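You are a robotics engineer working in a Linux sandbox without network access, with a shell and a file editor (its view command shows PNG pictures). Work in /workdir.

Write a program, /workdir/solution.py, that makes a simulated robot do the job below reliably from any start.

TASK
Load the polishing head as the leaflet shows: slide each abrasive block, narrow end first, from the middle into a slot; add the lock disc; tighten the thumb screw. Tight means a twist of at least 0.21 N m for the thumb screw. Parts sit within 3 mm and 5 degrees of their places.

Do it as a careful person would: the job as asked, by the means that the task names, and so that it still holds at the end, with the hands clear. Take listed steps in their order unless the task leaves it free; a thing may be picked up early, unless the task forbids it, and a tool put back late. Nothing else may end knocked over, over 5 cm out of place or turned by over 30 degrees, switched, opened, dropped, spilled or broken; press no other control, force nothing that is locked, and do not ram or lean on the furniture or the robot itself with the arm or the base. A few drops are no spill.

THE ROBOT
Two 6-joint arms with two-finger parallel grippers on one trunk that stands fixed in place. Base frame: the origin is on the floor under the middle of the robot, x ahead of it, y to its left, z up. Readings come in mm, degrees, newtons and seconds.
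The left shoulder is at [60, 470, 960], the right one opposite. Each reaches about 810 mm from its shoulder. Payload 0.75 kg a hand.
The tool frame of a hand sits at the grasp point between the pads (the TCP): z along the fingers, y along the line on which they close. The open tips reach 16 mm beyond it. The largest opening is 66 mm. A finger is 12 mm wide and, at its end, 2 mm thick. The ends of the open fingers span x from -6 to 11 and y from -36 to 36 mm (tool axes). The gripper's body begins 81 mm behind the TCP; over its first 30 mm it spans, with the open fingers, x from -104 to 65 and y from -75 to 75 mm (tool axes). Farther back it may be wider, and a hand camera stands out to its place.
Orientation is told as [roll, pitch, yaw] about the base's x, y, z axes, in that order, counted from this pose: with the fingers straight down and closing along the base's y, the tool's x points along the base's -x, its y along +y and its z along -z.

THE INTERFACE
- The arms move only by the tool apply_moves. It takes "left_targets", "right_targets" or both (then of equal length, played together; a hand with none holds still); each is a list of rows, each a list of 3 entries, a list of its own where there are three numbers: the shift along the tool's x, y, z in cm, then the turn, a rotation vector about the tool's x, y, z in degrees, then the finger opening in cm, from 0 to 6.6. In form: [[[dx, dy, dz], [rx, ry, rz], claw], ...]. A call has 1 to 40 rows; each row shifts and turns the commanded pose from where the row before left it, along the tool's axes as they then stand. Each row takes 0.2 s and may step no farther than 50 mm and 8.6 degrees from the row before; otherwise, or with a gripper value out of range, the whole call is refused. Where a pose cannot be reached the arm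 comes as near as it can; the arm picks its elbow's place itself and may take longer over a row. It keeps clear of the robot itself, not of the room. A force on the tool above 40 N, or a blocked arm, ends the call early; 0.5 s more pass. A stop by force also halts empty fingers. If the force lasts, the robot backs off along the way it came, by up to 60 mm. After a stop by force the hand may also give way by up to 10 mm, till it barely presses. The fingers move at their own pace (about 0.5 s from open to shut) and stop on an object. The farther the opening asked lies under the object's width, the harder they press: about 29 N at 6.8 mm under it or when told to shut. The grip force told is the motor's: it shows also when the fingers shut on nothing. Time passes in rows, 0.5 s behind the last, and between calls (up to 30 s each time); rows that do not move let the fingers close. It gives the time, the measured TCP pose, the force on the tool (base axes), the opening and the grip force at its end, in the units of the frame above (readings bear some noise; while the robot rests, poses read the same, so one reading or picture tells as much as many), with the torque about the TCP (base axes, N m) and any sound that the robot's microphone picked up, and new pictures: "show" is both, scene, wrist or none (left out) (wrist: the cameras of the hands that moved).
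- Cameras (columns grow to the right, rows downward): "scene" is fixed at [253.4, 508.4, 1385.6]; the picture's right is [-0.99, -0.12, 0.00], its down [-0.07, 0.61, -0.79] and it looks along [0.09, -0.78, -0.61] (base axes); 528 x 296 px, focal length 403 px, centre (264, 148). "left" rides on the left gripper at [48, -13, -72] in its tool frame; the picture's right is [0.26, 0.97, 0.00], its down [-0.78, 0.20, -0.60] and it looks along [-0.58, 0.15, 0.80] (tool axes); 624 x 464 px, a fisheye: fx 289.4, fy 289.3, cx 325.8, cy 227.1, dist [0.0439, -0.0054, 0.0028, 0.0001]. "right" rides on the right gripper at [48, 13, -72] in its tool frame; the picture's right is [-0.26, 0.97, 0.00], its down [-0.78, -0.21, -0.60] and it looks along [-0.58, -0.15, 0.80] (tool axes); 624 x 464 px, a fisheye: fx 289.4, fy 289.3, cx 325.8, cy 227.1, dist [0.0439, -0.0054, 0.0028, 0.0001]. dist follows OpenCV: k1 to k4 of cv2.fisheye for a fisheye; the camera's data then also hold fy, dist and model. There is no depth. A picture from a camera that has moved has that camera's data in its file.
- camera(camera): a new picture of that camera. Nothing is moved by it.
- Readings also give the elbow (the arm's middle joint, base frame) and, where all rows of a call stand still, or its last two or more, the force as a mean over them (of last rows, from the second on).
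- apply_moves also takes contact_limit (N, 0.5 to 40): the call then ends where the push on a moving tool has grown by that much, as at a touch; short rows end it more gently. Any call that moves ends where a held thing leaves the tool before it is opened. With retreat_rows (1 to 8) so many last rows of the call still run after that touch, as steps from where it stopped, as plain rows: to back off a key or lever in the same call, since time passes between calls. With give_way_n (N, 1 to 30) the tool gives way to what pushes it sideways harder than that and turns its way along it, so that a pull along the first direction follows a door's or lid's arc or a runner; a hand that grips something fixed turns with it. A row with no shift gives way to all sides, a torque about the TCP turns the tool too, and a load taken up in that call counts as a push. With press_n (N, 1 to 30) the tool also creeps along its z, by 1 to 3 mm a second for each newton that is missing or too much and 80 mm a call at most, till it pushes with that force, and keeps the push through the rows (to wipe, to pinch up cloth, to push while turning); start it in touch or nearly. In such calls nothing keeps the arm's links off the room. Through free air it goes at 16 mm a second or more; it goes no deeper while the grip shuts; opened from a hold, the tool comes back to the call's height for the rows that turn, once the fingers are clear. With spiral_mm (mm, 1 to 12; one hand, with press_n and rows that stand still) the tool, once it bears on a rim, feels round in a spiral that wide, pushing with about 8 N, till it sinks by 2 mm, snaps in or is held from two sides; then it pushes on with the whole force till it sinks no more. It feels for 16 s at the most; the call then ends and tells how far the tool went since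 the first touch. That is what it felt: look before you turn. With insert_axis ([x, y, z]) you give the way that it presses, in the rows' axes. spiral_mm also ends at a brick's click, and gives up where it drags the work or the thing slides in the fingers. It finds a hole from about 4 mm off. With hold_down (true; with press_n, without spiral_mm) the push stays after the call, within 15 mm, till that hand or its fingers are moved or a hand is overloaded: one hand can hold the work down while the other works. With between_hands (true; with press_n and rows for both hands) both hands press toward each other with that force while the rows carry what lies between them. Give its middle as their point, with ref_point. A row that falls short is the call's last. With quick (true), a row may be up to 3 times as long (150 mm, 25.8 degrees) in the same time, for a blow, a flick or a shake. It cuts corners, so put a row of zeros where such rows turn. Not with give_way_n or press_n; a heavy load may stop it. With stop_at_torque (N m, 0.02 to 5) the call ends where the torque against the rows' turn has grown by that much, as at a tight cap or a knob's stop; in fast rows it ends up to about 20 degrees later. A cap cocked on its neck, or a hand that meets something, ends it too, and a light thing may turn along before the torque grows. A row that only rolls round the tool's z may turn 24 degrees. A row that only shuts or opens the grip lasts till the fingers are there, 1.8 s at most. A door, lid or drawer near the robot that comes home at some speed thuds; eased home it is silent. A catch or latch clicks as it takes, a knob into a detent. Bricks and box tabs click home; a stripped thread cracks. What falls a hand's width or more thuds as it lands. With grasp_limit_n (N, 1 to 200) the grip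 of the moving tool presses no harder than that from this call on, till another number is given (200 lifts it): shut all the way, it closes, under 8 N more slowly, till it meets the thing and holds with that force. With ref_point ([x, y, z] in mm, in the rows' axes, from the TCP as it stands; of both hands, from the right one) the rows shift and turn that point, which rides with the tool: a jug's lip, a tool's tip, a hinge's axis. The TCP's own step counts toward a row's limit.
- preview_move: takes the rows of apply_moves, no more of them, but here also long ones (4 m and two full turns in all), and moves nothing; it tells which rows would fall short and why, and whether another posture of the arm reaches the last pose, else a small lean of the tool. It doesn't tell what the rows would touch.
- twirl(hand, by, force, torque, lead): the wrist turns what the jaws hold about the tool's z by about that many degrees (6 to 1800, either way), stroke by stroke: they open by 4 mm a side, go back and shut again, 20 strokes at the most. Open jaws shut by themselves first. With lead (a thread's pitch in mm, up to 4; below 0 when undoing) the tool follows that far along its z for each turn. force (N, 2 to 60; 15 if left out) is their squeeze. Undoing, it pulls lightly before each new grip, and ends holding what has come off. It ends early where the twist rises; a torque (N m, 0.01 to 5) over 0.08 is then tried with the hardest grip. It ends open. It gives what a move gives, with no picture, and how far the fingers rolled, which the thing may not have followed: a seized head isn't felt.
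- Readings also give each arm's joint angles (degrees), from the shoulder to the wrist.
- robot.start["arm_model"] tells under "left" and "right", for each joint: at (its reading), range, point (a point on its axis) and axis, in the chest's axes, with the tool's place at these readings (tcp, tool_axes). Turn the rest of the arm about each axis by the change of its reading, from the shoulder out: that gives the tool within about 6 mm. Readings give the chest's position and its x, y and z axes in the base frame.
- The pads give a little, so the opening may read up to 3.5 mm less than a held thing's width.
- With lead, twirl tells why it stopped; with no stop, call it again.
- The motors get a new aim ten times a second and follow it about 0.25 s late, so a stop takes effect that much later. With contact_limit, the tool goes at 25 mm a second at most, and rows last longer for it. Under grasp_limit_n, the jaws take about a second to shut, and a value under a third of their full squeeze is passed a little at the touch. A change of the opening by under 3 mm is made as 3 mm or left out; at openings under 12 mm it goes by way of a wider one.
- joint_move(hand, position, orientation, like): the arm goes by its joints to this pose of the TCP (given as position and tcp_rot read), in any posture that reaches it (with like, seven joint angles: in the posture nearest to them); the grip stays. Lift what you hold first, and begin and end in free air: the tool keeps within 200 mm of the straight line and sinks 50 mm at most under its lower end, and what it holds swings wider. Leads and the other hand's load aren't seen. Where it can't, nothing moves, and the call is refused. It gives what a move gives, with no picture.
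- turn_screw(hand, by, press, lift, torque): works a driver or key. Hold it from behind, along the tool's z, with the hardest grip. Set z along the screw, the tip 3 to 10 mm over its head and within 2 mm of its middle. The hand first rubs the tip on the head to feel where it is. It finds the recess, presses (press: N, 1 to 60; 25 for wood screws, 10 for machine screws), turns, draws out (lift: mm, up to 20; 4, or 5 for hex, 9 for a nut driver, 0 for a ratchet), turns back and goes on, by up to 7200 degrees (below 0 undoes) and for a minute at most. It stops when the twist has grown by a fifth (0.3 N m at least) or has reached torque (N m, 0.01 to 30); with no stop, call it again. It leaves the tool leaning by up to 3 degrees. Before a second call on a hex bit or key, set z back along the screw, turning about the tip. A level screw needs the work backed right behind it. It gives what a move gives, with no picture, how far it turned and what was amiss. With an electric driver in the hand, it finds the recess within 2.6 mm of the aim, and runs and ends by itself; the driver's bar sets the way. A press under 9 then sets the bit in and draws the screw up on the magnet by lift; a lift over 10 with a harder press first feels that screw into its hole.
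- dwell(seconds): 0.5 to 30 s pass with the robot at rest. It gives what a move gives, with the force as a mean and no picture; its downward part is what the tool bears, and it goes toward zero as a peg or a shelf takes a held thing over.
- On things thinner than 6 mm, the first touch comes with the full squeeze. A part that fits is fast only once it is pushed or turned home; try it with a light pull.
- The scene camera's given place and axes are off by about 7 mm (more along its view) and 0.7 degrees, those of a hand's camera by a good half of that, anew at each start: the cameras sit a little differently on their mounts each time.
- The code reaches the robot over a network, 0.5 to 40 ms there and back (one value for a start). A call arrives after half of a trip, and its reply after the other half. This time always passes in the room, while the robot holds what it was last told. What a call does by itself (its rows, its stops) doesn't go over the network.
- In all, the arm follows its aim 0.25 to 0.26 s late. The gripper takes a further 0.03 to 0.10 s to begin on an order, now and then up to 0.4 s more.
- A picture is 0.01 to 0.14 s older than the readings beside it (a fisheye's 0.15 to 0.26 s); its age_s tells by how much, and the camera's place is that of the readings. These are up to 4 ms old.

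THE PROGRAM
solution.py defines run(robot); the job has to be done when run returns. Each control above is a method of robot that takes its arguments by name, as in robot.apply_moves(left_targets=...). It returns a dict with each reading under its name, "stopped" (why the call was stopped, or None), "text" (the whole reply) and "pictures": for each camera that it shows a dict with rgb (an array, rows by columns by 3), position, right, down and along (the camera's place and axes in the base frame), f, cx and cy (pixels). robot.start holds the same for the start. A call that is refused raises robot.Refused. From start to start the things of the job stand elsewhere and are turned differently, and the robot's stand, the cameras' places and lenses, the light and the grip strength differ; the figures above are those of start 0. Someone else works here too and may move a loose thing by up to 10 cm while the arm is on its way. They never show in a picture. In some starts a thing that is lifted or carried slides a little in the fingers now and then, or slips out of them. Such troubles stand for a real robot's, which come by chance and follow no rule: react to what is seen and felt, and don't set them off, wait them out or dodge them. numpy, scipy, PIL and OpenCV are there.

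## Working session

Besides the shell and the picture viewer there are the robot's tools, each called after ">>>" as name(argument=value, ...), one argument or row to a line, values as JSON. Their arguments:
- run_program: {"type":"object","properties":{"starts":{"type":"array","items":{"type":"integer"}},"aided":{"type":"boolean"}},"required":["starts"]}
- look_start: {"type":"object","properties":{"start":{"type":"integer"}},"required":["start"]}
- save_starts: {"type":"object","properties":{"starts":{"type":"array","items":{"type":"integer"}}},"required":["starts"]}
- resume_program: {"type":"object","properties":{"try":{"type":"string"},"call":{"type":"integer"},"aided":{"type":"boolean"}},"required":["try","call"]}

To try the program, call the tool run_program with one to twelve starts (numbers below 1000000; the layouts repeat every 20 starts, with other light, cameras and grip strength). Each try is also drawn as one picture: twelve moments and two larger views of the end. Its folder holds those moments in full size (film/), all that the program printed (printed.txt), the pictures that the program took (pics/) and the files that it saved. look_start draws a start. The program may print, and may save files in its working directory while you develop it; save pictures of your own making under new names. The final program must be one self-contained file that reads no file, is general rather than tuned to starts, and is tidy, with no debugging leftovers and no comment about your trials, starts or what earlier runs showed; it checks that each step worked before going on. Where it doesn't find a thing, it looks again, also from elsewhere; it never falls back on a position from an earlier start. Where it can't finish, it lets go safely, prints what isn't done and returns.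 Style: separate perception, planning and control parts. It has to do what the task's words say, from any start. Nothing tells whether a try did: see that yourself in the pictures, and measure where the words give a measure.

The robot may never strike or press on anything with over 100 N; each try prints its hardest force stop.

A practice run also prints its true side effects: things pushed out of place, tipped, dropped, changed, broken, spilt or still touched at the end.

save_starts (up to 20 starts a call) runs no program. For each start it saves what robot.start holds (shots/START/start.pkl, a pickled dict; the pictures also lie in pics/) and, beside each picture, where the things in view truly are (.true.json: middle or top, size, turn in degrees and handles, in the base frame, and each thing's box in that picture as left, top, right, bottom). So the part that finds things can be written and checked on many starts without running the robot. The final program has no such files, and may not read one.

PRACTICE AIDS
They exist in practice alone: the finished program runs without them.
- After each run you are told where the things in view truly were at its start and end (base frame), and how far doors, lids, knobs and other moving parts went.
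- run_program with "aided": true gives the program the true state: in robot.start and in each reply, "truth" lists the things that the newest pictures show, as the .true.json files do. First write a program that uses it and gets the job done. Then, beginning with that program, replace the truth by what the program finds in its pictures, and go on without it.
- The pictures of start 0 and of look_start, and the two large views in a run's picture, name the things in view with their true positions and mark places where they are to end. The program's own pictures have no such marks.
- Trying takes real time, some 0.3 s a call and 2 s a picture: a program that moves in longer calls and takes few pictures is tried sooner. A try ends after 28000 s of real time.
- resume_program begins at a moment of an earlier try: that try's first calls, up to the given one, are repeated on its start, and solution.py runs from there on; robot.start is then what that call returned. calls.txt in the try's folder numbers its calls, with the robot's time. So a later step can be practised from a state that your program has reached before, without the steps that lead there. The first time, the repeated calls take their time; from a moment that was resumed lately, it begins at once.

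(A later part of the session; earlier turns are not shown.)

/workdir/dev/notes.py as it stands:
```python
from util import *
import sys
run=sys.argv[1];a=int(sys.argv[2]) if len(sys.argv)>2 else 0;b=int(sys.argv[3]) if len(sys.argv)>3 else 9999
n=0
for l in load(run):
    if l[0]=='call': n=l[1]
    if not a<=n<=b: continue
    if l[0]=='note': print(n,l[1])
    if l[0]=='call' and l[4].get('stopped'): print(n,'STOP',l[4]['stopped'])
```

```bash
cd /workdir; cat src/d_perception.py
```

```text
# ======================================================================================
# Perception
# ======================================================================================

class Lens:
    """Fisheye projection of a hand camera, and its colour balance."""

    def __init__(self, picture):
        self.focal = np.array([picture["f"], picture["fy"]])
        self.centre = np.array([picture["cx"], picture["cy"]])
        self.terms = np.r_[np.array(picture["dist"])[::-1], 1]
        self.size = np.array(picture["rgb"].shape[1::-1])
        pixels = picture["rgb"].reshape(-1, 3).astype(np.float32)
        brightness = pixels.mean(1)
        pixels = pixels[brightness > 0.45 * np.percentile(brightness, 90)]
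        self.white = np.median(pixels / pixels.mean(1, keepdims=True), 0) * np.median(pixels)

    def project(self, points):
        radius = norm(points[..., :2], axis=-1) + 1e-9
        angle = np.arctan2(radius, points[..., 2])
        scale = angle * np.polyval(self.terms, angle ** 2) / radius
        return points[..., :2] * scale[..., None] * self.focal + self.centre

    def rays(self, pixels):
        flat = (pixels - self.centre) / self.focal
        angle = radius = norm(flat, axis=-1, keepdims=True)
        for _ in range(5):
            angle = radius / np.polyval(self.terms, angle ** 2)
        return np.concatenate([unit(flat) * np.sin(angle), np.cos(angle)], -1)

    def covers(self, pixels):
        inside = ((pixels > 4) & (pixels < self.size - 5)).all(-1)
        return inside & (norm(pixels - self.centre, axis=-1) < 295)

    def channels(self, rgb):
        """Brightness, greenness and warmth, with grey of the usual brightness at (1, 0, 0)."""
        mix = np.array([[1 / 3, 1 / 3, 1 / 3], [-1, 2, -1], [1, 0, -1]]) / self.white
        return cv2.GaussianBlur((rgb @ mix.T).astype(np.float32), (0, 0), 0.7)


def sample(image, pixels):
    return cv2.remap(image, pixels.astype(np.float32), None, cv2.INTER_LINEAR)


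def seek_edges(channels, pixels, normals, contrasts, span):
    """Offset and strength of the best step in colour along each normal, within span pixels."""
    offsets = np.arange(-span - 1, span + 1.1, 0.5)
    line = pixels[:, None] + offsets[:, None] * normals[:, None]
    along = (normals[:, ::-1] * [-1, 1])[:, None]
    profile = (sum(sample(channels, line + k * along) for k in (-1, 0, 1)) * contrasts[:, None]).sum(-1) / 3
    slope, offsets = profile[:, 2:] - profile[:, :-2], offsets[1:-1]
    best = (slope * np.exp(-0.5 * (offsets / span) ** 2)).argmax(1).clip(1, len(offsets) - 2)
    before, peak, after = (slope[np.arange(len(best)), best + k] for k in (-1, 0, 1))
    fraction = np.clip(0.5 * (before - after) / np.minimum(before - 2 * peak + after, -1e-9), -1, 1)
    strength = np.where(peak >= np.maximum(before, after), np.clip(peak / 0.06, 0, 1), 0)
    return offsets[best] + 0.5 * fraction, strength


def edge_normals(project, points, tangents):
    pixels = project(points)
    return pixels, unit(project(points + 0.1 * tangents) - pixels)[:, ::-1] * [-1, 1]


def find_mount(lens, hand, pictures, opening):
    """Pose of a hand's camera in its tool frame, from the outline of the fingers."""
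    side = 1 if hand == "right" else -1
    axes = [[-0.2545 * side, -0.7758, -0.5774], [0.9671, -0.2045 * side, -0.1516 * side], [0, -0.597, 0.8023]]
    mount = TCP_IN_TOOL @ shift(48.4, 12.8 * side, -72.4)
    mount[:3, :3] = Rotation.from_matrix(axes).as_matrix()
    channels = np.mean([lens.channels(picture["rgb"]) for picture in pictures], 0)
    points, tangents = finger_edges(opening)
    points, tangents = carry(inv(mount), points), tangents @ mount[:3, :3]
    _, normals = edge_normals(lens.project, points, tangents)
    smooth = cv2.GaussianBlur(np.log(channels[..., 0] + 0.08), (0, 0), 2)
    gradient = np.dstack(np.gradient(smooth)[::-1])
    places = np.mgrid[-9:9:27j, -9:9:27j, -20:20:21j].reshape(3, -1).T
    slopes = (sample(gradient, lens.project(points[::2] - places[:, None])) * normals[::2]).sum(-1)
    place = places[np.clip(slopes, -0.05, 0.1).mean(1).argmax()]
    for span in (5, 3, 2):
        pixels = lens.project(points - place)
        offsets, strength = seek_edges(channels, pixels, normals, np.eye(3)[:1], span)
        place = least_squares(lambda p: strength * (((lens.project(points - p) - pixels) * normals).sum(1) - offsets),
                              place, loss="cauchy", f_scale=span / 4).x
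    return mount @ shift(*place)


@dataclass
class Fit:
    pose: np.ndarray
    score: float
    count: int


class View:
    """One picture of a hand camera. Bodies are pairs of a shape and its pose."""

    def __init__(self, lens, picture, tool, mount, opening):
        self.lens, self.tool, self.camera = lens, tool, tool @ mount
        self.channels = lens.channels(picture["rgb"])
        self.fingers = (finger_shape(opening), tool)

    def project(self, points):
        return self.lens.project(carry(inv(self.camera), points))

    def rays(self, pixels):
        return self.lens.rays(pixels) @ self.camera[:3, :3].T

    def cast(self, bodies, pixels):
        """Distance and colour that the bodies should show at these pixels."""
        rays = self.rays(pixels)
        depth, colour = np.full(len(rays), np.inf), np.full(len(rays), LIGHT)
        for shape, pose in [self.fingers, *bodies]:
            distance, found = shape.cast(carry(inv(pose), self.camera[:3, 3]), rays @ pose[:3, :3])
            if tilt_of(pose) > 45:
                found[found == SLATE] = DARK
            colour = np.where(distance < depth, found, colour)
            depth = np.minimum(distance, depth)
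        return depth, colour

    def usable(self, pixels):
        """Whether pixels lie in the picture and clear of the gripper's body."""
        return self.lens.covers(pixels) & (self.rays(pixels) @ self.tool[:3, 2] > 0.25)

    def open_area(self, bodies, level):
        """Mask of the picture: 1 where neither the hand nor a body hides what stands on a level."""
        width, height = self.lens.size
        pixels = np.mgrid[2:width:4, 2:height:4].T.astype(float)
        depth = self.cast(bodies, pixels.reshape(-1, 2))[0].reshape(pixels.shape[:2])
        hit = self.camera[2, 3] + np.minimum(depth, 1e4) * self.rays(pixels)[..., 2]
        mask = self.usable(pixels) & (hit < level + RAIL_HEIGHT + 3)
        return cv2.resize(cv2.erode(mask.astype(np.float32), None), (width, height))

    def outline(self, shape, pose, others):
        """Edge points of a shape that should show, and the step in colour across each."""
        sight = carry(inv(pose), self.camera[:3, 3]) - shape.points
        facing = ((sight * shape.one_face).sum(1) > 0) | ((sight * shape.other_face).sum(1) > 0)
        pixels, normals = edge_normals(lambda p: self.project(carry(pose, p)), shape.points, shape.tangents)
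        index = np.flatnonzero(facing & self.usable(pixels))
        bodies = [(shape, pose), *others]
        index = index[self.cast(bodies, pixels[index])[0] > norm(sight[index], axis=1) - 0.4]
        across = pixels[index] + np.array([-2, -0.2, 0.2, 2])[:, None, None] * normals[index]
        far_back, back, front, far_front = self.cast(bodies, across.reshape(-1, 2))[1].reshape(4, -1)
        clean = (back == far_back) & (front == far_front) & (back != front)
        return index[clean], unit(COLOURS[front] - COLOURS[back])[clean]

    def fit(self, shape, guess, spread, others=(), spans=(10, 6, 4, 2.5, 2), frame=np.eye(4)):
        """Fit a shape to the edges. Spread is how far the guess may be off in the axes of frame."""
        firmness = np.kron(np.eye(2), (inv(frame) @ guess)[:3, :3]) / np.array(spread)[:, None]
        pose, prior = guess, firmness.T @ firmness
        for stage, span in enumerate(spans):
            if stage % 2 == 0:
                index, contrasts = self.outline(shape, pose, others)
                points = shape.points[index]
                if len(index) < 8:
                    return Fit(guess, 0.0, 0)

            def pixels_at(trial):
                return self.project(carry(trial, points))

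            pixels, normals = edge_normals(lambda p: self.project(carry(pose, p)), points, shape.tangents[index])
            offsets, strength = seek_edges(self.channels, pixels, normals, contrasts, span)
            slopes = np.array([((pixels_at(pose @ nudge(0.01 * axis)) - pixels) * normals).sum(1) / 0.01
                               for axis in np.eye(6)]).T
            misses = offsets
            for _ in range(4):
                weights = strength ** 2 / (1 + (1.7 * misses / span) ** 2) ** 2 / max(1.0, span / 3) ** 2
                step = np.linalg.solve(slopes.T * weights @ slopes + prior,
                                       slopes.T * weights @ misses - prior @ step_between(guess, pose))
                pose = pose @ nudge(step)
                misses = offsets - ((pixels_at(pose) - pixels) * normals).sum(1)
        return Fit(pose, float(np.mean(strength * np.exp(-2 * (misses / span) ** 2))), len(index))

    def from_above(self, image, centre, radius, cell):
        """An image laid on the level plane through centre, with x across and y down the rows."""
        ticks = np.arange(-round(radius / cell), round(radius / cell) + 1) * cell
        points = np.dstack([*np.meshgrid(ticks, ticks), np.zeros((len(ticks), len(ticks)))]) + centre
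        return sample(image, self.project(points)), points

    def on_level(self, pixel, level):
        """Where a pixel's ray meets a level plane, or None if it runs too flat."""
        ray = self.rays(np.asarray(pixel, float))
        return self.camera[:3, 3] + ray * (level - self.camera[2, 3]) / ray[2] if ray[2] < -0.3 else None


HEAD_SPREAD = (20, 20, 20, 6, 6, 6)


def find_head(view, levels, others=(), shape=HEAD, near=0.0):
    """Search these levels for the star of dark rails, turned by about near; the best fit, or None."""
    cell, reach = 3.0, 330
    mask = view.open_area(others, min(levels))
    shade = np.log(view.channels[..., 0].clip(0) + 0.1)
    ticks = np.arange(-33, 34) * cell
    grid = np.dstack([*np.meshgrid(ticks, ticks), np.full((len(ticks), len(ticks)), RAIL_HEIGHT - 1)])
    ring = (norm(grid[..., :2], axis=-1) > 30) & (norm(grid[..., :2], axis=-1) < 96)
    stars = {}
    for yaw in range(0, 60, 5):
        rails = HEAD.distance(carry(turn("z", -yaw), grid.reshape(-1, 3))).reshape(ring.shape) < 0
        stars[yaw] = (ring * (rails[ring].mean() - rails)).astype(np.float32)
    guesses = []
    for level in levels:
        centre = view.on_level(view.lens.centre + [0, -60], level + RAIL_HEIGHT)
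        if centre is None:
            continue
        plan, points = view.from_above(np.dstack([shade * mask, mask]), centre, reach, cell)
        wide = cv2.GaussianBlur(plan, (0, 0), 4)
        detail = np.clip(plan[..., 0] - plan[..., 1] * wide[..., 0] / (wide[..., 1] + 1e-3), -0.15, 0.15)
        for yaw, star in stars.items():
            _, score, _, (column, row) = cv2.minMaxLoc(cv2.filter2D(detail, -1, star))
            guesses.append((score, shift(*points[row, column, :2], level) @ turn("z", near + wrap(yaw - near, 60))))
    guesses.sort(key=lambda guess: -guess[0])
    fits = [view.fit(shape, pose, HEAD_SPREAD, others, (12, 10, 8, 6, 4, 2.5, 2)) for _, pose in guesses[:3]]
    return max((fit for fit in fits if fit.score > 0.5 and fit.count > 120), key=lambda fit: fit.score, default=None)


def tone_mask(view, kind):
    tones = view.channels[..., 1:] / (view.channels[..., :1] + 0.1)
    return norm(tones - kind.tone[:2], axis=-1) < kind.tone[2]


def unlike_table(view):
    """Pixels that are very dark or lack the table's mauve tinge."""
    bright, green, _ = cv2.split(cv2.GaussianBlur(view.channels, (0, 0), 1.2))
    green = green / (bright + 0.1)
    return (bright < 0.2) | (green > np.percentile(green[bright > 0.4 * bright.mean()], 12) + 0.035)


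def shank_share(view, pose):
    """Share of the screw's shank that stands out against the table; its bright steel has faint edges."""
    pixels = view.project(carry(pose, np.linspace([0, 0, -4], [0, 0, 2 - SHANK_LENGTH], 10)))
    return sample(unlike_table(view).astype(np.float32), pixels[None]).mean()


def colour_share(view, kind, pose, others):
    """Share of a part's coloured solid that shows its colour; nan unless most of it is in view."""
    points = carry(pose, 0.7 * kind.shape.solids[0].corners + 0.3 * kind.shape.middle)
    pixels = view.project(points)
    seen = view.usable(pixels) & (view.cast(others, pixels)[0] > norm(points - view.camera[:3, 3], axis=1))
    columns, rows = pixels[seen].astype(int).T
    return tone_mask(view, kind)[rows, columns].mean() if seen.mean() > 0.7 else np.nan


def silhouette(view, solid, pose, centre, cell):
    """Template of a solid as seen on the level plane through centre: positive inside, negative around."""
    eye = view.camera[:3, 3]
    sight = carry(pose, solid.corners) - eye
    outline = (eye + sight * (centre[2] - eye[2]) / sight[:, 2:] - centre)[:, :2] / cell
    half = int(np.abs(outline).max()) + 5
    inside = np.zeros((2 * half + 1, 2 * half + 1), np.float32)
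    cv2.fillConvexPoly(inside, cv2.convexHull(np.round(16 * (outline + half)).astype(np.int32)), 1, shift=4)
    ring = cv2.dilate(inside, None, iterations=3) - inside
    return 0.7 * inside / inside.sum() - 0.3 * ring / ring.sum()


def guess_parts(view, kind, level, others):
    """Poses on a level at which a part of a kind would show as a patch of its colour does."""
    cell, solid = 2.0, kind.shape.solids[0]
    mask = tone_mask(view, kind)
    if kind is SCREWS:
        mask &= unlike_table(view) & (view.channels[..., 0] < 0.85)
    evidence = (2 * mask.astype(np.float32) - 1) * view.open_area(others, level)
    _, _, stats, centroids = cv2.connectedComponentsWithStats((evidence > 0.5).astype(np.uint8))
    poses, guesses = [turn("z", yaw) for yaw in np.arange(0, max(kind.period, 1), 10)], []
    for size, centroid in zip(stats[1:, cv2.CC_STAT_AREA], centroids[1:]):
        centre = view.on_level(centroid, level + kind.shape.middle[2])
        if size < 120 or centre is None or norm(centre - view.camera[:3, 3]) > 450:
            continue
        plan, points = view.from_above(evidence, centre, 130, cell)
        templates = [silhouette(view, solid, shift(*centre[:2], level) @ pose, centre, cell) for pose in poses]
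        scores = np.array([cv2.filter2D(plan, -1, template) for template in templates])
        scores[:, norm(points - centre, axis=-1) > 60] = 0
        while scores.max() > kind.match:
            which, row, column = np.unravel_index(scores.argmax(), scores.shape)
            scores[:, norm(points - points[row, column], axis=-1) < 25] = 0
            guess = shift(*points[row, column, :2], level) @ poses[which]
            if all(apart(guess, other) > 8 for other in guesses):
                guesses.append(guess)
    return guesses


@dataclass(eq=False)
class Part:
    kind: Kind
    pose: np.ndarray
    score: float = 0.0
    lead: float = 0.0    # for a block: how much better it has fitted this way round than the other

    def update(self, seen):
        """Take over a new sighting. Of the poses that look alike, keep the one nearest to the old."""
        yaw = yaw_of(inv(seen.pose) @ self.pose)
        rest = wrap(yaw, self.kind.period or 1e-6)
        if self.kind is BLOCKS:
            lead = seen.lead
            if apart(self.pose, seen.pose) < 12 and abs(rest) < 12:
                lead += self.lead if abs(yaw) < 90 else -self.lead
            self.pose, self.lead = seen.pose @ turn("z", 0 if lead >= 0 else 180), abs(lead)
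        else:
            self.pose = seen.pose @ turn("z", yaw - rest)


def is_convincing(view, kind, fit, others, expected=False):
    """Whether a fit shows a part. Fainter edges do for one that is expected, or a ragged knob of the right colour."""
    expected |= kind is SCREWS and colour_share(view, kind, fit.pose, others) > 0.9
    return fit.score > (0.28 if expected else 0.42) and fit.count >= 70


def fit_part(view, kind, guess, others, askew=False, expected=False):
    """The part that stands near a guessed pose, or None. Unless it is askew, it keeps its level."""
    spread = (8, 8, 1.5, 0.4, 0.4, 15 if kind.period else 0.01)
    if askew or tilt_of(guess) > 4:
        spread = (8, 8, 4, 10, 10, 15)
    fits = sorted((view.fit(kind.shape, guess @ turn("z", yaw), spread, others, (8, 6, 4, 3, 2))
                   for yaw in ((0, 180) if kind is BLOCKS else (0,))), key=lambda fit: -fit.score)
    if not is_convincing(view, kind, fits[0], others, expected):
        return None
    pose, score = fits[0].pose, fits[0].score
    if kind is SCREWS and tilt_of(pose) > 45:
        score += 0.5 * (shank_share(view, pose) - 0.8)
    return Part(kind, pose, score, fits[0].score - fits[-1].score)


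def fit_fallen(view, kind, guess, others):
    """The part that lies in any stance where a standing one was guessed, or None."""
    level, eye = guess[2, 3], view.camera[:3, 3]
    sight = carry(guess, kind.shape.middle) - eye
    fits = []
    for tilt, spin in kind.stances:
        stance = kind.shape.laid(tilt, spin)
        x, y, _ = eye + sight * (level + carry(stance, kind.shape.middle)[2] - eye[2]) / sight[2]
        for yaw in np.arange(0, 360 if tilt % 180 else max(kind.period, 1), 20):
            pose = shift(x, y, level) @ turn("z", yaw) @ stance
            fits.append(view.fit(kind.shape, pose, (6, 6, 3, 6, 6, 10), others, (8, 6, 4, 3)))
    fits.sort(key=lambda fit: -fit.score)
    parts = []
    for part in filter(None, (fit_part(view, kind, fit.pose, others, askew=True) for fit in fits[:6])):
        lowest = carry(part.pose, kind.shape.points)[:, 2].min()
        rise = np.clip(lowest, level, level + RAIL_HEIGHT) - lowest
        if abs(rise) < 10:
            part.pose = shift(*sight * rise / sight[2]) @ part.pose
            parts.append(part)
    return max(parts, key=lambda part: part.score, default=None)


def in_line(view, part, pose):
    """Whether a part would show at the same place in a view if it stood at another pose."""
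    here, there = (carry(at, part.kind.shape.middle) - view.camera[:3, 3] for at in (part.pose, pose))
    return norm(np.cross(here, unit(there))) < 15


def is_gone(view, part, others):
    """Whether a part that was not found has its place in plain view, with none of its colour there."""
    share, distance = colour_share(view, part.kind, part.pose, others), norm(part.pose[:3, 3] - view.camera[:3, 3])
    return share <= 1 and distance < 190 if part.kind is SCREWS else share < 0.25 and distance < 390


def find_held(view, shape, held, others):
    """Fit of a part between the fingers, where it may have slid or swung since it was at held."""
    best = None
    for swing, slide in ((0, 0), (0, 6), (12, 2), (-12, 2), (25, 4), (-25, 4), (0, 12)):
        guess = view.tool @ shift(z=slide - 8) @ turn("y", swing) @ shift(z=8) @ held
        fit = view.fit(shape, guess, (4, 0.5, 4, 0.7, 5, 0.7), others, frame=view.tool)
        if best is None or fit.score > best.score + 0.05:
            best = fit
        if best.score > 0.6:
            break
    return best


def calibrate(chains, mounts, sightings):
    """Joint offsets and camera mounts by hand, and the head's level pose.

    A sighting is a hand, its joint readings, and the head's pose as its camera saw it.
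    """
    def unpack(x):
        parts = dict(zip(chains, x[4:].reshape(-1, 9)))
        return ({hand: part[:6] for hand, part in parts.items()},
                {hand: nudge(np.r_[0, 0, 0, part[6:]]) @ mounts[hand] for hand, part in parts.items()},
                shift(*x[:3]) @ turn("z", x[3]))

    def misses(x):
        offsets, cameras, head = unpack(x)
        steps = np.array([step_between(head, chains[hand].forward(joints + offsets[hand]) @ cameras[hand] @ seen)
                          for hand, joints, seen in sightings])
        steps[:, 5] = wrap(steps[:, 5], 60)
        return np.r_[(steps / [0.8, 0.8, 0.8, 0.2, 0.2, 0.15]).ravel(),
                     (x[4:].reshape(-1, 9) / np.r_[np.full(6, 2.0), np.full(3, 0.25)]).ravel()]

    hand, joints, seen = sightings[0]
    first = chains[hand].forward(joints) @ mounts[hand] @ seen
    start = np.r_[first[:3, 3], yaw_of(first), np.zeros(9 * len(chains))]
    return unpack(least_squares(misses, start, loss="soft_l1", f_scale=2).x)


class Scene:
    """What is known of the table: the head, what is mounted on it, and the loose parts."""

    def __init__(self, head):
        self.head = head
        self.table = head[2, 3] - PLATE_HEIGHT
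        self.filled = ()     # angles of the slots with a block
        self.mounted = {}    # poses of the disc and the screw in the head's frame, by kind
        self.parts = []
        self.upset = False   # whether parts may have fallen over
        self.places = [head[:2, 3]]

    def of_kind(self, kind):
        return [part for part in self.parts if part.kind is kind]

    def loose(self, kind):
        """How many parts of a kind are not on the head yet."""
        return kind.count - (len(self.filled) if kind is BLOCKS else kind in self.mounted)

    def holder_of(self, screw):
        """The holder in which a screw stands, or None."""
        return next((holder for holder in self.of_kind(HOLDERS)
                     if norm(screw.pose[:3, 3] - carry(holder.pose, [0, 0, HOLDER_HEIGHT])) < 8), None)

    def lift(self, part):
        """Strike a part from the loose ones, with a screw that stands in it."""
        self.parts = [other for other in self.parts if part not in (other, self.holder_of(other))]

    def is_on_plate(self, part):
        return apart(part.pose, self.head) < PLATE_RADIUS

    def on_head(self, without=None):
        return [(head_shape(self.filled), self.head),
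                *((kind.shape, self.head @ pose) for kind, pose in self.mounted.items() if kind is not without)]

    def bodies(self, without=None):
        return self.on_head() + [(part.kind.shape, part.pose) for part in self.parts if part is not without]

    def see_head(self, view, held=()):
        """Fit the head anew, so that it is placed right for the arm's present posture."""
        shape, others = head_shape(self.filled), self.bodies()[1:] + list(held)
        fit = view.fit(shape, self.head, (4, 4, 3, 0.7, 0.7, 1), others, (10, 6, 4, 3, 3))
        if fit.score < 0.4 or fit.count < 40:
            fit = find_head(view, [self.table + PLATE_HEIGHT], held, shape, yaw_of(self.head))
            if fit is None:
                return False
        self.head = fit.pose
        return True

    def see_mounted(self, view, kind, held=()):
        """Fit the mounted disc or screw anew."""
        others = self.on_head(kind) + list(held)
        fit = view.fit(kind.shape, self.head @ self.mounted[kind], (2, 2, 3, 0.5, 0.5, 0.01), others, (8, 6, 4, 3, 3))
        if not is_convincing(view, kind, fit, others):
            return False
        self.mounted[kind] = inv(self.head) @ fit.pose
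        return True

    def floors(self, kind, fallen):
        """Where a part of a kind may stand or lie: the middle and the radius of each level area."""
        floors = [(shift(z=-PLATE_HEIGHT) @ self.head, np.inf)] + [(self.head, PLATE_RADIUS)] * (kind is not HOLDERS)
        if kind is SCREWS:
            floors += [(holder.pose @ shift(z=HOLDER_HEIGHT), HOLDERS.radius) for holder in self.of_kind(HOLDERS)]
            return floors if fallen else []
        return floors + [(self.head @ shift(z=BLOCK_HEIGHT), PLATE_RADIUS)] * (fallen and kind is DISCS)

    def search(self, view, kind, held):
        """The loose parts of a kind that a view shows. Those due next may have fallen, once the scene is upset."""
        fallen = self.upset and kind is next(filter(self.loose, (BLOCKS, DISCS, SCREWS, HOLDERS)))
        others, seats = [*self.on_head(), *held], []
        if kind is SCREWS:
            holders = [holder.pose for holder in self.of_kind(HOLDERS)]
            others += [(HOLDER, pose) for pose in holders]
            seats = [pose @ shift(z=HOLDER_HEIGHT) for pose in holders] + [self.head @ shift(z=SHANK_LENGTH)] * fallen
        found = [replace(part, score=part.score + 0.2)
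                 for part in filter(None, (fit_part(view, kind, seat, others) for seat in seats))]
        guesses = [part.pose for part in self.of_kind(kind) if tilt_of(part.pose) >= 4]
        guesses += [guess for middle, radius in self.floors(kind, fallen)
                    for guess in guess_parts(view, kind, middle[2, 3], others) if apart(guess, middle) < radius]
        for guess in guesses:
            if any(part.score > 0.68 and in_line(view, part, guess) for part in found):
                continue
            level = tilt_of(guess) < 4
            part = None if kind is SCREWS and level else fit_part(view, kind, guess, others)
            if fallen and level and not (part and part.score > 0.68):
                part = fit_fallen(view, kind, guess, others)
            if part and (part.score > 0.56 or not fallen):
                found.append(part)
        parts = []
        for part in sorted(found, key=lambda part: -part.score):
            if all(apart(part.pose, other.pose) > 25 and not in_line(view, other, part.pose) for other in parts):
                parts.append(part)
        return parts[:kind.count]

    def see_parts(self, view, held=()):
        """Add the loose parts that a view shows, and forget those that have left their places."""
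        for kind in KINDS:
            missed = self.of_kind(kind)
            for part in self.search(view, kind, held) if self.loose(kind) else []:
                known = [old for old in missed if apart(old.pose, part.pose) < 32]
                if known:
                    missed.remove(known[0])
                    known[0].update(part)
                else:
                    self.parts.append(part)
                if not self.is_on_plate(part):
                    self.places.append(part.pose[:2, 3])
            for part in missed:
                if is_gone(view, part, self.bodies(part) + list(held)):
                    self.parts.remove(part)
```

```bash
cd /workdir; cat src/a_geometry.py src/b_shapes.py src/c_kinematics.py; ls runs | tail -30
```

```text
"""Load the polishing head: six abrasive blocks, the lock disc, the thumb screw.

The right arm does the assembly. The left arm brings over what the right one cannot reach.
Both find everything with their hand cameras, by fitting models of the parts to edges.

Lengths are in mm and angles in degrees. A pose is a 4x4 matrix, in the base frame unless its
name says otherwise. A part's own frame has its origin under its middle and z up. The tool
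frame used here has the axes of the TCP and its origin between the fingertips.
"""
from dataclasses import dataclass, replace
from functools import lru_cache
from itertools import product

import cv2
import numpy as np
from scipy.optimize import least_squares
from scipy.spatial.transform import Rotation

# ======================================================================================
# Geometry
# ======================================================================================

inv = np.linalg.inv
norm = np.linalg.norm
DOWN = np.diag([-1.0, 1.0, -1.0, 1.0])


def shift(x=0.0, y=0.0, z=0.0):
    pose = np.eye(4)
    pose[:3, 3] = x, y, z
    return pose


def turn(axis, angle):
    i, j = {"x": (1, 2), "y": (2, 0), "z": (0, 1)}[axis]
    pose = np.eye(4)
    pose[i, i] = pose[j, j] = np.cos(np.radians(angle))
    pose[j, i] = np.sin(np.radians(angle))
    pose[i, j] = -pose[j, i]
    return pose


def nudge(step):
    """Pose from a shift and a rotation vector."""
    pose = shift(*step[:3])
    pose[:3, :3] = Rotation.from_rotvec(np.array(step[3:], float), degrees=True).as_matrix()
    return pose


def step_between(a, b):
    """Shift and rotation vector that lead from pose a to pose b, in the axes of a."""
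    pose = inv(a) @ b
    return np.r_[pose[:3, 3], Rotation.from_matrix(pose[:3, :3]).as_rotvec(degrees=True)]


def carry(pose, points):
    return np.asarray(points) @ pose[:3, :3].T + pose[:3, 3]


def unit(vectors):
    return vectors / (norm(vectors, axis=-1, keepdims=True) + 1e-12)


def wrap(angle, period=360.0):
    return (angle + period / 2) % period - period / 2


def yaw_of(pose):
    return np.degrees(np.arctan2(pose[1, 0], pose[0, 0]))


def tilt_of(pose):
    return np.degrees(np.arccos(np.clip(pose[2, 2], -1, 1)))


def apart(a, b):
    """Distance between two poses as seen from above."""
    return norm(a[:2, 3] - b[:2, 3])


# ======================================================================================
# Models of the parts and the hand
# ======================================================================================

LIGHT, DARK, SLATE, STEEL, GREEN, WARM, SHADED = range(7)
COLOURS = np.array([[0.5, 0, 0], [0, 0, 0], [0.2, 0, 0], [1.5, 0, 0],  # how bright, green and warm
                    [0.4, 3, 0], [0.5, 0, 3], [-0.5, 0, 3]])


class Solid:
    """Convex body between two level polygons whose sides are parallel."""

    def __init__(self, outline, bottom, top, colour, top_outline=None, pose=np.eye(4)):
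        low = np.array(outline, float)
        high = low if top_outline is None else np.array(top_outline, float)
        if cv2.contourArea(low.astype(np.float32), oriented=True) < 0:
            low, high = low[::-1], high[::-1]
        n = len(low)
        low, high = np.c_[low, np.full(n, bottom)], np.c_[high, np.full(n, top)]
        sides = unit(np.cross(np.roll(low, -1, 0) - low, high - low))
        self.colour = colour
        self.corners = carry(pose, np.vstack([low, high]))
        self.normals = np.vstack([sides, [0, 0, -1], [0, 0, 1]]) @ pose[:3, :3].T
        self.offsets = (self.corners @ self.normals.T).max(0)
        self.edges = [edge for i in range(n) for edge in (
            (i, (i + 1) % n, i, n), (n + i, n + (i + 1) % n, i, n + 1), (i, n + i, i, (i - 1) % n))]


class Shape:
    """Union of solids, with points sampled along their edges."""

    def __init__(self, solids, spacing=2.0):
        self.solids = solids
        self.normals = np.vstack([s.normals for s in solids])
        self.offsets = np.concatenate([s.offsets for s in solids])
        self.starts = np.cumsum([0] + [len(s.normals) for s in solids[:-1]])
        self.colours = np.array([s.colour for s in solids])
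        self.middle = solids[0].corners.mean(0)
        rows = []
        for solid in solids:
            for a, b, one, other in solid.edges:
                start, span = solid.corners[a], solid.corners[b] - solid.corners[a]
                count = round(norm(span) / spacing)
                rows += [(start + span * (i + 0.5) / count, unit(span), solid.normals[one],
                          solid.normals[other]) for i in range(count)]
        self.points, self.tangents, self.one_face, self.other_face = np.array(rows).swapaxes(0, 1)

    def cast(self, origin, rays):
        """Distance to, and colour of, the first solid along each ray."""
        slope = (self.normals @ rays.T).astype(np.float32) + 1e-9
        reach = (self.offsets - self.normals @ origin).astype(np.float32)[:, None] / slope
        enter = np.maximum.reduceat(np.where(slope < 0, reach, -np.inf), self.starts)
        leave = np.minimum.reduceat(np.where(slope < 0, np.inf, reach), self.starts)
        depth = np.where((0 < enter) & (enter < leave), enter, np.inf)
        return depth.min(0), self.colours[depth.argmin(0)]

    def distance(self, points):
        """Lower bound of each point's distance to the shape; negative inside."""
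        return np.maximum.reduceat(self.normals @ points.T - self.offsets[:, None], self.starts).min(0)

    def laid(self, tilt, spin=0.0):
        """Pose of the shape on a level, tipped toward x, with the middle of its first solid above the origin."""
        rotation = turn("y", tilt) @ turn("z", -spin)
        return shift(*-carry(rotation, self.middle)[:2], -carry(rotation, self.points)[:, 2].min()) @ rotation


def circle(radius, corners):
    angles = np.linspace(0, 2 * np.pi, corners, endpoint=False)
    return radius * np.c_[np.cos(angles), np.sin(angles)]


def rectangle(x0, x1, y0, y1):
    return np.array([[x0, y0], [x1, y0], [x1, y1], [x0, y1]])


def octagon(x, y, corner):
    quarter = np.array([[x, y - corner], [x - corner, y]])
    return np.vstack([quarter, quarter[::-1] * [-1, 1], -quarter, quarter[::-1] * [1, -1]])


PLATE_HEIGHT = 44.0
PLATE_RADIUS = 100.0
RAIL_HEIGHT = 8.5
SEAT_RADIUS = 66.8
BLOCK_HEIGHT = 40.0
HUB_HEIGHT = 19.0
HOLDER_HEIGHT = 28.0
KNOB_HEIGHT = 17.0
SHANK_LENGTH = 24.4
FULL_OPENING = 66.0


def in_slot(angle, radius, height=0.0):
    return turn("z", angle) @ shift(radius, 0, height)


def block_solids(pose=np.eye(4)):
    """A block's narrow end points along x."""
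    body = octagon(21, 11, 1)
    foot = [[-22, -17.8], [20, -15], [22, -13.6], [22, 13.6], [20, 15], [-22, 17.8]]
    return [Solid(body, 11.4, 39, GREEN, pose=pose),
            Solid(body, 39, BLOCK_HEIGHT, GREEN, octagon(20, 10, 0.414), pose),
            Solid(rectangle(-21.5, 21.5, -10.7, 10.7), 5.6, 11.4, DARK, pose=pose),
            Solid(foot, 0, 5.6, DARK, pose=pose)]


@lru_cache
def head_shape(filled=()):
    """The head with blocks in the slots at these angles. Its frame lies on its plate, with x along a slot."""
    solids = [Solid(circle(PLATE_RADIUS, 48), -10, 0, LIGHT), Solid(circle(4.45, 12), -1, 0.05, DARK)]
    wall = np.array([[46.5, 18.8], [89.5, 16.0], [89.5, 22.8], [46.5, 24.7]])
    lip = np.array([[46.5, 16.25], [55.5, 12.0], [89.5, 12.0], [89.5, 22.8], [46.5, 24.7]])
    for angle in range(0, 360, 60):
        slot = turn("z", angle)
        solids.append(Solid(rectangle(89.5, 93.5, -15, 15), 0, RAIL_HEIGHT, DARK, pose=slot))
        for side in (1, -1):
            solids.append(Solid(wall * [1, side], 0, 5.8, DARK, pose=slot))
            solids.append(Solid(lip * [1, side], 5.8, RAIL_HEIGHT, DARK, pose=slot))
    for angle in filled:
        solids += block_solids(in_slot(angle, SEAT_RADIUS))
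    return Shape(solids, 4.0)


def finger_shape(opening):
    """Envelope of both fingers in the tool frame."""
    solids = []
    for side in ([1, 1], [1, -1]):
        def section(x0, x1, y0, y1):
            return rectangle(x0, x1, opening / 2 + y0, opening / 2 + y1) * side
        solids.append(Solid(section(-23, 15.5, 4, 24), -48, 0.5, DARK,
                            top_outline=section(-5.5, 5.5, 0, 3)))
        solids.append(Solid(section(-40, 27, -4, 34), -84, -46, DARK,
                            top_outline=section(-23, 24, 1, 26)))
    return Shape(solids, 8.0)


def finger_edges(opening):
    """Points and tangents of the finger edges that a hand camera sees against the background."""
    points, tangents = [], []
    for side in (1, -1):
        y = side * opening / 2
        far, near = (-4.88, y, 0), (4.88, y + side * 2.35, 0)
        for start, run, stations, sense in ((far, (-0.359, side * 0.0995, -1), range(2, 60, 2), 1),
                                            (far, (1, 0, 0), range(1, 10), -1),
                                            (near, (0.203, side * 0.428, -1), range(2, 48, 2), -1)):
            points += [start + np.multiply(run, s) for s in stations]
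            tangents += [np.multiply(run, side * sense)] * len(stations)
    return np.array(points), unit(np.array(tangents))


HEAD = head_shape()
BLOCK = Shape(block_solids(), 1.5)
DISC = Shape([Solid(circle(42.5, 64), 3.2, 7.1, SHADED), Solid(circle(42.5, 64), 7.1, 7.2, WARM),
              Solid(circle(16, 32), 7.2, HUB_HEIGHT - 0.1, SHADED),
              Solid(circle(16, 32), HUB_HEIGHT - 0.1, HUB_HEIGHT, WARM),
              Solid(circle(4.3, 12), HUB_HEIGHT - 0.1, HUB_HEIGHT + 0.02, DARK)])
HOLDER = Shape([Solid(rectangle(-25, 25, -25, 25), 0, HOLDER_HEIGHT - 0.1, SHADED),
                Solid(rectangle(-25, 25, -25, 25), HOLDER_HEIGHT - 0.1, HOLDER_HEIGHT, WARM)])
SCREW = Shape([Solid(circle(15.7, 32), 1.5, KNOB_HEIGHT - 1.5, DARK),
               Solid(circle(15, 32), 0, KNOB_HEIGHT - 0.1, DARK),
               Solid(circle(15, 32), KNOB_HEIGHT - 0.1, KNOB_HEIGHT, SLATE),
               Solid(circle(4, 20), 0.8 - SHANK_LENGTH, 0, STEEL),
               Solid(circle(3.2, 20), -SHANK_LENGTH, 0.8 - SHANK_LENGTH, STEEL, circle(4, 20))], 1.2)


@dataclass(frozen=True, eq=False)
class Kind:
    """A kind of loose part. The first solid of its shape is the coloured one."""
    name: str
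    shape: Shape
    tone: tuple      # greenness and warmth, and how far they may be off
    match: float     # how well a patch of that tone must match its silhouette to be worth a fit
    period: float    # turn after which its coloured solid looks the same; 0 if it is round
    radius: float
    stances: tuple   # tilts and spins in which it may lie after a fall
    count: int = 1


BLOCKS = Kind("abrasive block", BLOCK, (0.5, -0.05, 0.3), 0.38, 180, 28, ((0, 0), (91, 0), (99, 90), (180, 0)), 6)
DISCS = Kind("lock disc", DISC, (0.34, 0.6, 0.25), 0.3, 0, 43, ((0, 0), (25, 0)))
HOLDERS = Kind("screw holder", HOLDER, (0.0, 0.5, 0.22), 0.2, 90, 35, ())
SCREWS = Kind("thumb screw", SCREW, (0.0, 0.0, 0.2), 0.55, 0, 30, ((0, 0), (64, 0), (90, 0), (180, 0)))
KINDS = (BLOCKS, DISCS, HOLDERS, SCREWS)


# ======================================================================================
# Arm kinematics
# ======================================================================================

TCP_IN_TOOL = shift(-3.4, 0, -16.6)
TRUNK_EDGE = (158, 828)    # x and z of the upper front edge of the trunk's ledge
HAND_BALLS = np.array([[-3, 42, -86, 49], [-3, -42, -86, 49], [46, 0, -100, 23], [-98, 0, -130, 36],
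                       [0, 0, -172, 48], [0, 34, -16, 23], [0, -34, -16, 23]])  # x, y, z and radius


def trunk_room(tool):
    """Room between a hand and the trunk, from which the robot keeps it away."""
    balls = carry(tool, HAND_BALLS[:, :3])
    return (norm(np.maximum(balls[:, ::2] - TRUNK_EDGE, 0), axis=1) - HAND_BALLS[:, 3]).min()


class Chain:
    """Kinematics of one arm, for its six joints from the shoulder out."""

    AXES = "zyyzyz"
    LINKS = [shift(), shift(60, 0, 300), shift(z=300), shift(), shift(), shift(z=199.7) @ inv(TCP_IN_TOOL)]
    LOW = np.array([-170, -100, 27, -170, 12, -169])
    HIGH = np.array([170, 67.5, 170, 170, 121, 169])

    def __init__(self, hand):
        self.shoulder = np.array([60.0, 470.0 if hand == "left" else -470.0, 960.0])

    def frames(self, joints):
        frames = [shift(*self.shoulder)]
        for axis, angle, link in zip(self.AXES, joints, self.LINKS):
            frames.append(frames[-1] @ turn(axis, angle) @ link)
        return frames

    def forward(self, joints):
        return self.frames(joints)[-1]

    def jacobian(self, joints):
        """Motion of the tool about the base's origin for a degree of each joint."""
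        frames = np.array(self.frames(joints)[:-1])
        axes = np.array([frame[:3, "xyz".index(axis)] for frame, axis in zip(frames, self.AXES)])
        return np.c_[np.radians(np.cross(frames[:, :3, 3], axes)), axes].T

    def inverse(self, tool):
        """Joint angles with the elbow up; the arm is stretched where the pose is too far."""
        x, y, z = (tool @ inv(self.LINKS[-1]))[:3, 3] - self.shoulder
        upper, fore, kink = np.hypot(60, 300), 300.0, np.arctan2(60, 300)
        bend = np.arccos(np.clip((x * x + y * y + z * z - upper ** 2 - fore ** 2) / (2 * upper * fore), -1, 1))
        rise = np.arctan2(np.hypot(x, y), z) - np.arctan2(fore * np.sin(bend), upper + fore * np.cos(bend))
        arm = np.degrees([np.arctan2(y, x), rise - kink, bend + kink])
        w = (turn("z", arm[0]) @ turn("y", arm[1] + arm[2])).T @ tool
        wrist = np.arctan2(w[1, 2], w[0, 2]), np.arccos(np.clip(w[2, 2], -1, 1)), np.arctan2(w[2, 1], -w[2, 0])
        return np.r_[arm, np.degrees(wrist)]


043_start49
043_start50
043_start53
043_start54
044_start110
044_start130
044_start38
044_start39
044_start40
044_start45
044_start47
044_start65
044_start70
044_start73
044_start74
044_start90
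045_start110
046_start110
047_start150
047_start41
047_start42
047_start43
047_start44
047_start46
047_start48
047_start51
047_start52
047_start55
047_start56
047_start57
```

```bash
cd /workdir/dev; export OMP_NUM_THREADS=1; python notes.py 047_start150 270 320 | cut -c1-220; echo ......; python notes.py 047_start150 590 720 | cut -c1-260
```

```text
274   seen True [ 0.26  0.77 -0.5  -0.   -0.44  0.1 ] 0.82
278   seen True [-0.75 -0.13  0.61 -0.15 -0.07 -0.05] 0.93
281   shut 21.2 [-0.1   1.35 -0.19  0.46  0.05 -0.01]
285   held [ 1.02  0.03 -0.08 -0.04 -0.02  0.12] 0.69 155 21.2
285   above [-0.05  1.55 34.63  0.96  0.64 -0.33]
289   held [ 0.11 -0.02  0.05 -0.06  0.11  0.08] 0.69 171 21.2
289   aligned [ 0.84 -0.12  0.93  0.36 -0.04  0.15]
290   down [-2.08  0.62 -0.15  0.16  0.46  0.17]
293   push 35.35442134395716 [11.92 -0.32 10.72 -3.14  9.41 89.52]
298 !! the abrasive block is not where it should be
302   push 42.67556762548115 [11.92 -0.32 10.72 -3.14  9.41 89.52]
306   block [-51.56   0.78  -0.63  -0.02   0.62   0.26]
309   block [-51.6    0.61  -0.08  -0.14   0.67   0.41]
313   pushed [ 0.22  0.18 -0.38  0.14  0.35  0.02] [14.4, 8.5, -4.3]
316   block [ 0.18  0.46 -1.01 -0.32 -0.07 -0.36]
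316 take left lock disc [514.73  46.85 717.54] 0 lead 0.0 spin -30 lean 16 [395.43  -0.05]
......
594   stroke [ 0.    0.   -0.02 -0.01  0.02 -0.01] 30.2
597   knob [-0.   -1.06 20.76]
606   stroke [ 0.    0.   -0.07 -0.05  0.06  0.03] 31.0
609   knob [ 0.01 -1.21 20.67]
616   stroke [ 0.    0.03  0.03 -0.01 -0.01  0.02] 30.2
619   knob [ 0.1  -1.42 20.38]
630   stroke [ 0.   -0.01  0.02  0.03  0.02  0.13] 30.2
632 STOP stopped in row 3 (right hand): the force on the tool passed its limit at 40 N (the readings are from after the stop); the commanded pose is now the measured one
632 !! the right arm was stopped: stopped in row 3 (right hand): the force on the tool passed its limit at 40 N (the readings are from after the stop); the commanded pose is now the measured one
635   surprise [ 2.28 -4.44  0.07  2.42 -0.62]
646   friction [0.11 0.08 0.08 0.07 0.09 0.08 0.07 0.08]
648   knob [-0.03 -1.07 20.29]
652   knob [ 0.02 -1.12 19.91]
686   stroke [0.   0.08 0.09 0.25 0.24 0.24 0.16 0.1  0.29] 30.6
689   knob [-1.89 -0.58 20.93]
689 take left screw holder [398.13  -1.52 717.29] 74 lead 0.0 spin 0 lean 0 False
694   seen True [-1.89  0.64 -0.32 -0.11  0.59  0.12] 0.0
698   seen True [ 0.09  0.06  0.06 -0.03 -0.06 -0.09] 0.0
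706   shut 49.7 [-0.38 -1.05 -0.33 -0.19  0.1   0.07]
710   held [ 0.8  -0.1   1.12  0.41 -0.21 -0.08] 0.66 250 49.7
711   down [ 2.03  0.97  2.37 -0.14 -0.12  0.17]
```

```bash
cd /workdir/dev; export OMP_NUM_THREADS=1; python notes.py 047_start57 190 270 | cut -c1-260; cat ../runs/047_start57/printed.txt | head -30
```

```text
190   held [-0.1  -0.17  0.15 -0.48  0.3  -0.01] 0.51 216 41.0
190   aligned [-1.15  0.25 -0.88 -0.21  0.64 -0.16]
191   down [-0.25  0.54  0.42 -0.11  0.04 -0.07]
194   push 4.607922807644004 [11.5   0.   18.73 -7.85 -7.85 89.75]
199   block [-47.69   0.71  -0.23  -0.34   0.02   0.08]
201   block [-47.79   0.57  -0.14  -0.58   0.07  -0.01]
202   pushed [-0.14  0.81 -2.12 -0.17  0.48 -0.07] [-13.4, -12.3, 3.2]
205   block [-0.2   0.7  -0.41  0.45  0.11 -0.01]
205 take right abrasive block [248.6  127.61 719.15] -72 lead 0.13 spin 0 lean 16 False
211   seen True [ 0.32  1.11 -0.29  0.52  0.23  0.02] 0.45
220 !! the hand did not get to the abrasive block
224 take right abrasive block [249.82 127.96 718.75] -72 lead 0.6 spin 0 lean 24 False
228   seen True [ 0.3  -0.32 -0.08  0.28  0.06 -0.28] 0.83
235   seen True [-0.    0.01  0.66  0.14  0.01  0.07] 0.91
245   shut 20.9 [-0.85 -2.66 -0.75 -0.24 -0.04 -0.01]
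250   held [ 0.22  0.13 -0.61  0.32 -0.17 -0.05] 0.68 137 20.9
250   above [-0.41  1.26 34.5   0.59  0.3   0.05]
254   held [-0.12  0.05  0.13 -0.07  0.2  -0.11] 0.66 138 20.9
254   aligned [ 0.15 -0.65 -0.41 -0.58 -0.21 -0.42]
255   down [ 0.1   1.03 -0.41  0.17  0.13  0.14]
258   push 2.004367009884353 [11.95  0.   14.73 -2.36 -2.36 89.98]
264   block [-47.45   1.44  -0.07   0.27   0.14   0.53]
266   block [-47.6    1.45  -0.03   0.11   0.51   0.67]
267   pushed [ 0.59  0.54  0.98 -0.15  0.45 -0.07] [8.0, 7.0, -4.4]
270   block [ 0.28  0.57 -0.39 -0.05 -0.01 -0.32]
270 take right lock disc [364.07  48.11 719.08] 0 lead 0.0 spin -150 lean 8 False
  #212 TEXT right hand out of reach, approached as far as the arm can: row 7 (row 7: the arm would meet the robot's body; short by 5.0 mm and 1.0 degrees)
  #213 TEXT right hand out of reach, approached as far as the arm can: row 1 (row 1: the arm would meet the robot's body; short by 4.0 mm and 0.0 degrees)
  #214 TEXT right hand out of reach, approached as far as the arm can: row 2 (row 2: the arm would meet the robot's body; short by 6.0 mm and 0.0 degrees)
  #215 TEXT right hand out of reach, approached as far as the arm can: row 2 (row 2: the arm would meet the robot's body; short by 6.0 mm and 0.0 degrees)
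  #216 TEXT right hand out of reach, approached as far as the arm can: row 2 (row 2: the arm would meet the robot's body; short by 6.0 mm and 0.0 degrees)
  #217 TEXT right hand out of reach, approached as far as the arm can: row 2 (row 2: the arm would meet the robot's body; short by 5.0 mm and 0.0 degrees)
  #218 TEXT right hand out of reach, approached as far as the arm can: row 2 (row 2: the arm would meet the robot's body; short by 5.0 mm and 0.0 degrees)
  #219 TEXT right hand out of reach, approached as far as the arm can: row 2 (row 2: the arm would meet the robot's body; short by 5.0 mm and 0.0 degrees)
  #220 TEXT right hand out of reach, approached as far as the arm can: row 2 (row 2: the arm would meet the robot's body; short by 5.0 mm and 0.0 degrees)
220 !! the hand did not get to the abrasive block
Setback: the hand did not get to the abrasive block
  #229 TEXT right hand out of reach, approached as far as the arm can: row 7 (row 7: the arm would meet the robot's body; short by 9.0 mm and 0.0 degrees)
  #230 TEXT right hand out of reach, approached as far as the arm can: row 2 (row 2: the arm would meet the robot's body; short by 6.0 mm and 0.0 degrees)
  #236 TEXT right hand out of reach, approached as far as the arm can: row 1 (row 1: the arm would meet the robot's body; short by 7.0 mm and 0.0 degrees)
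calls 472 robot time 953.5 cpu 48
```

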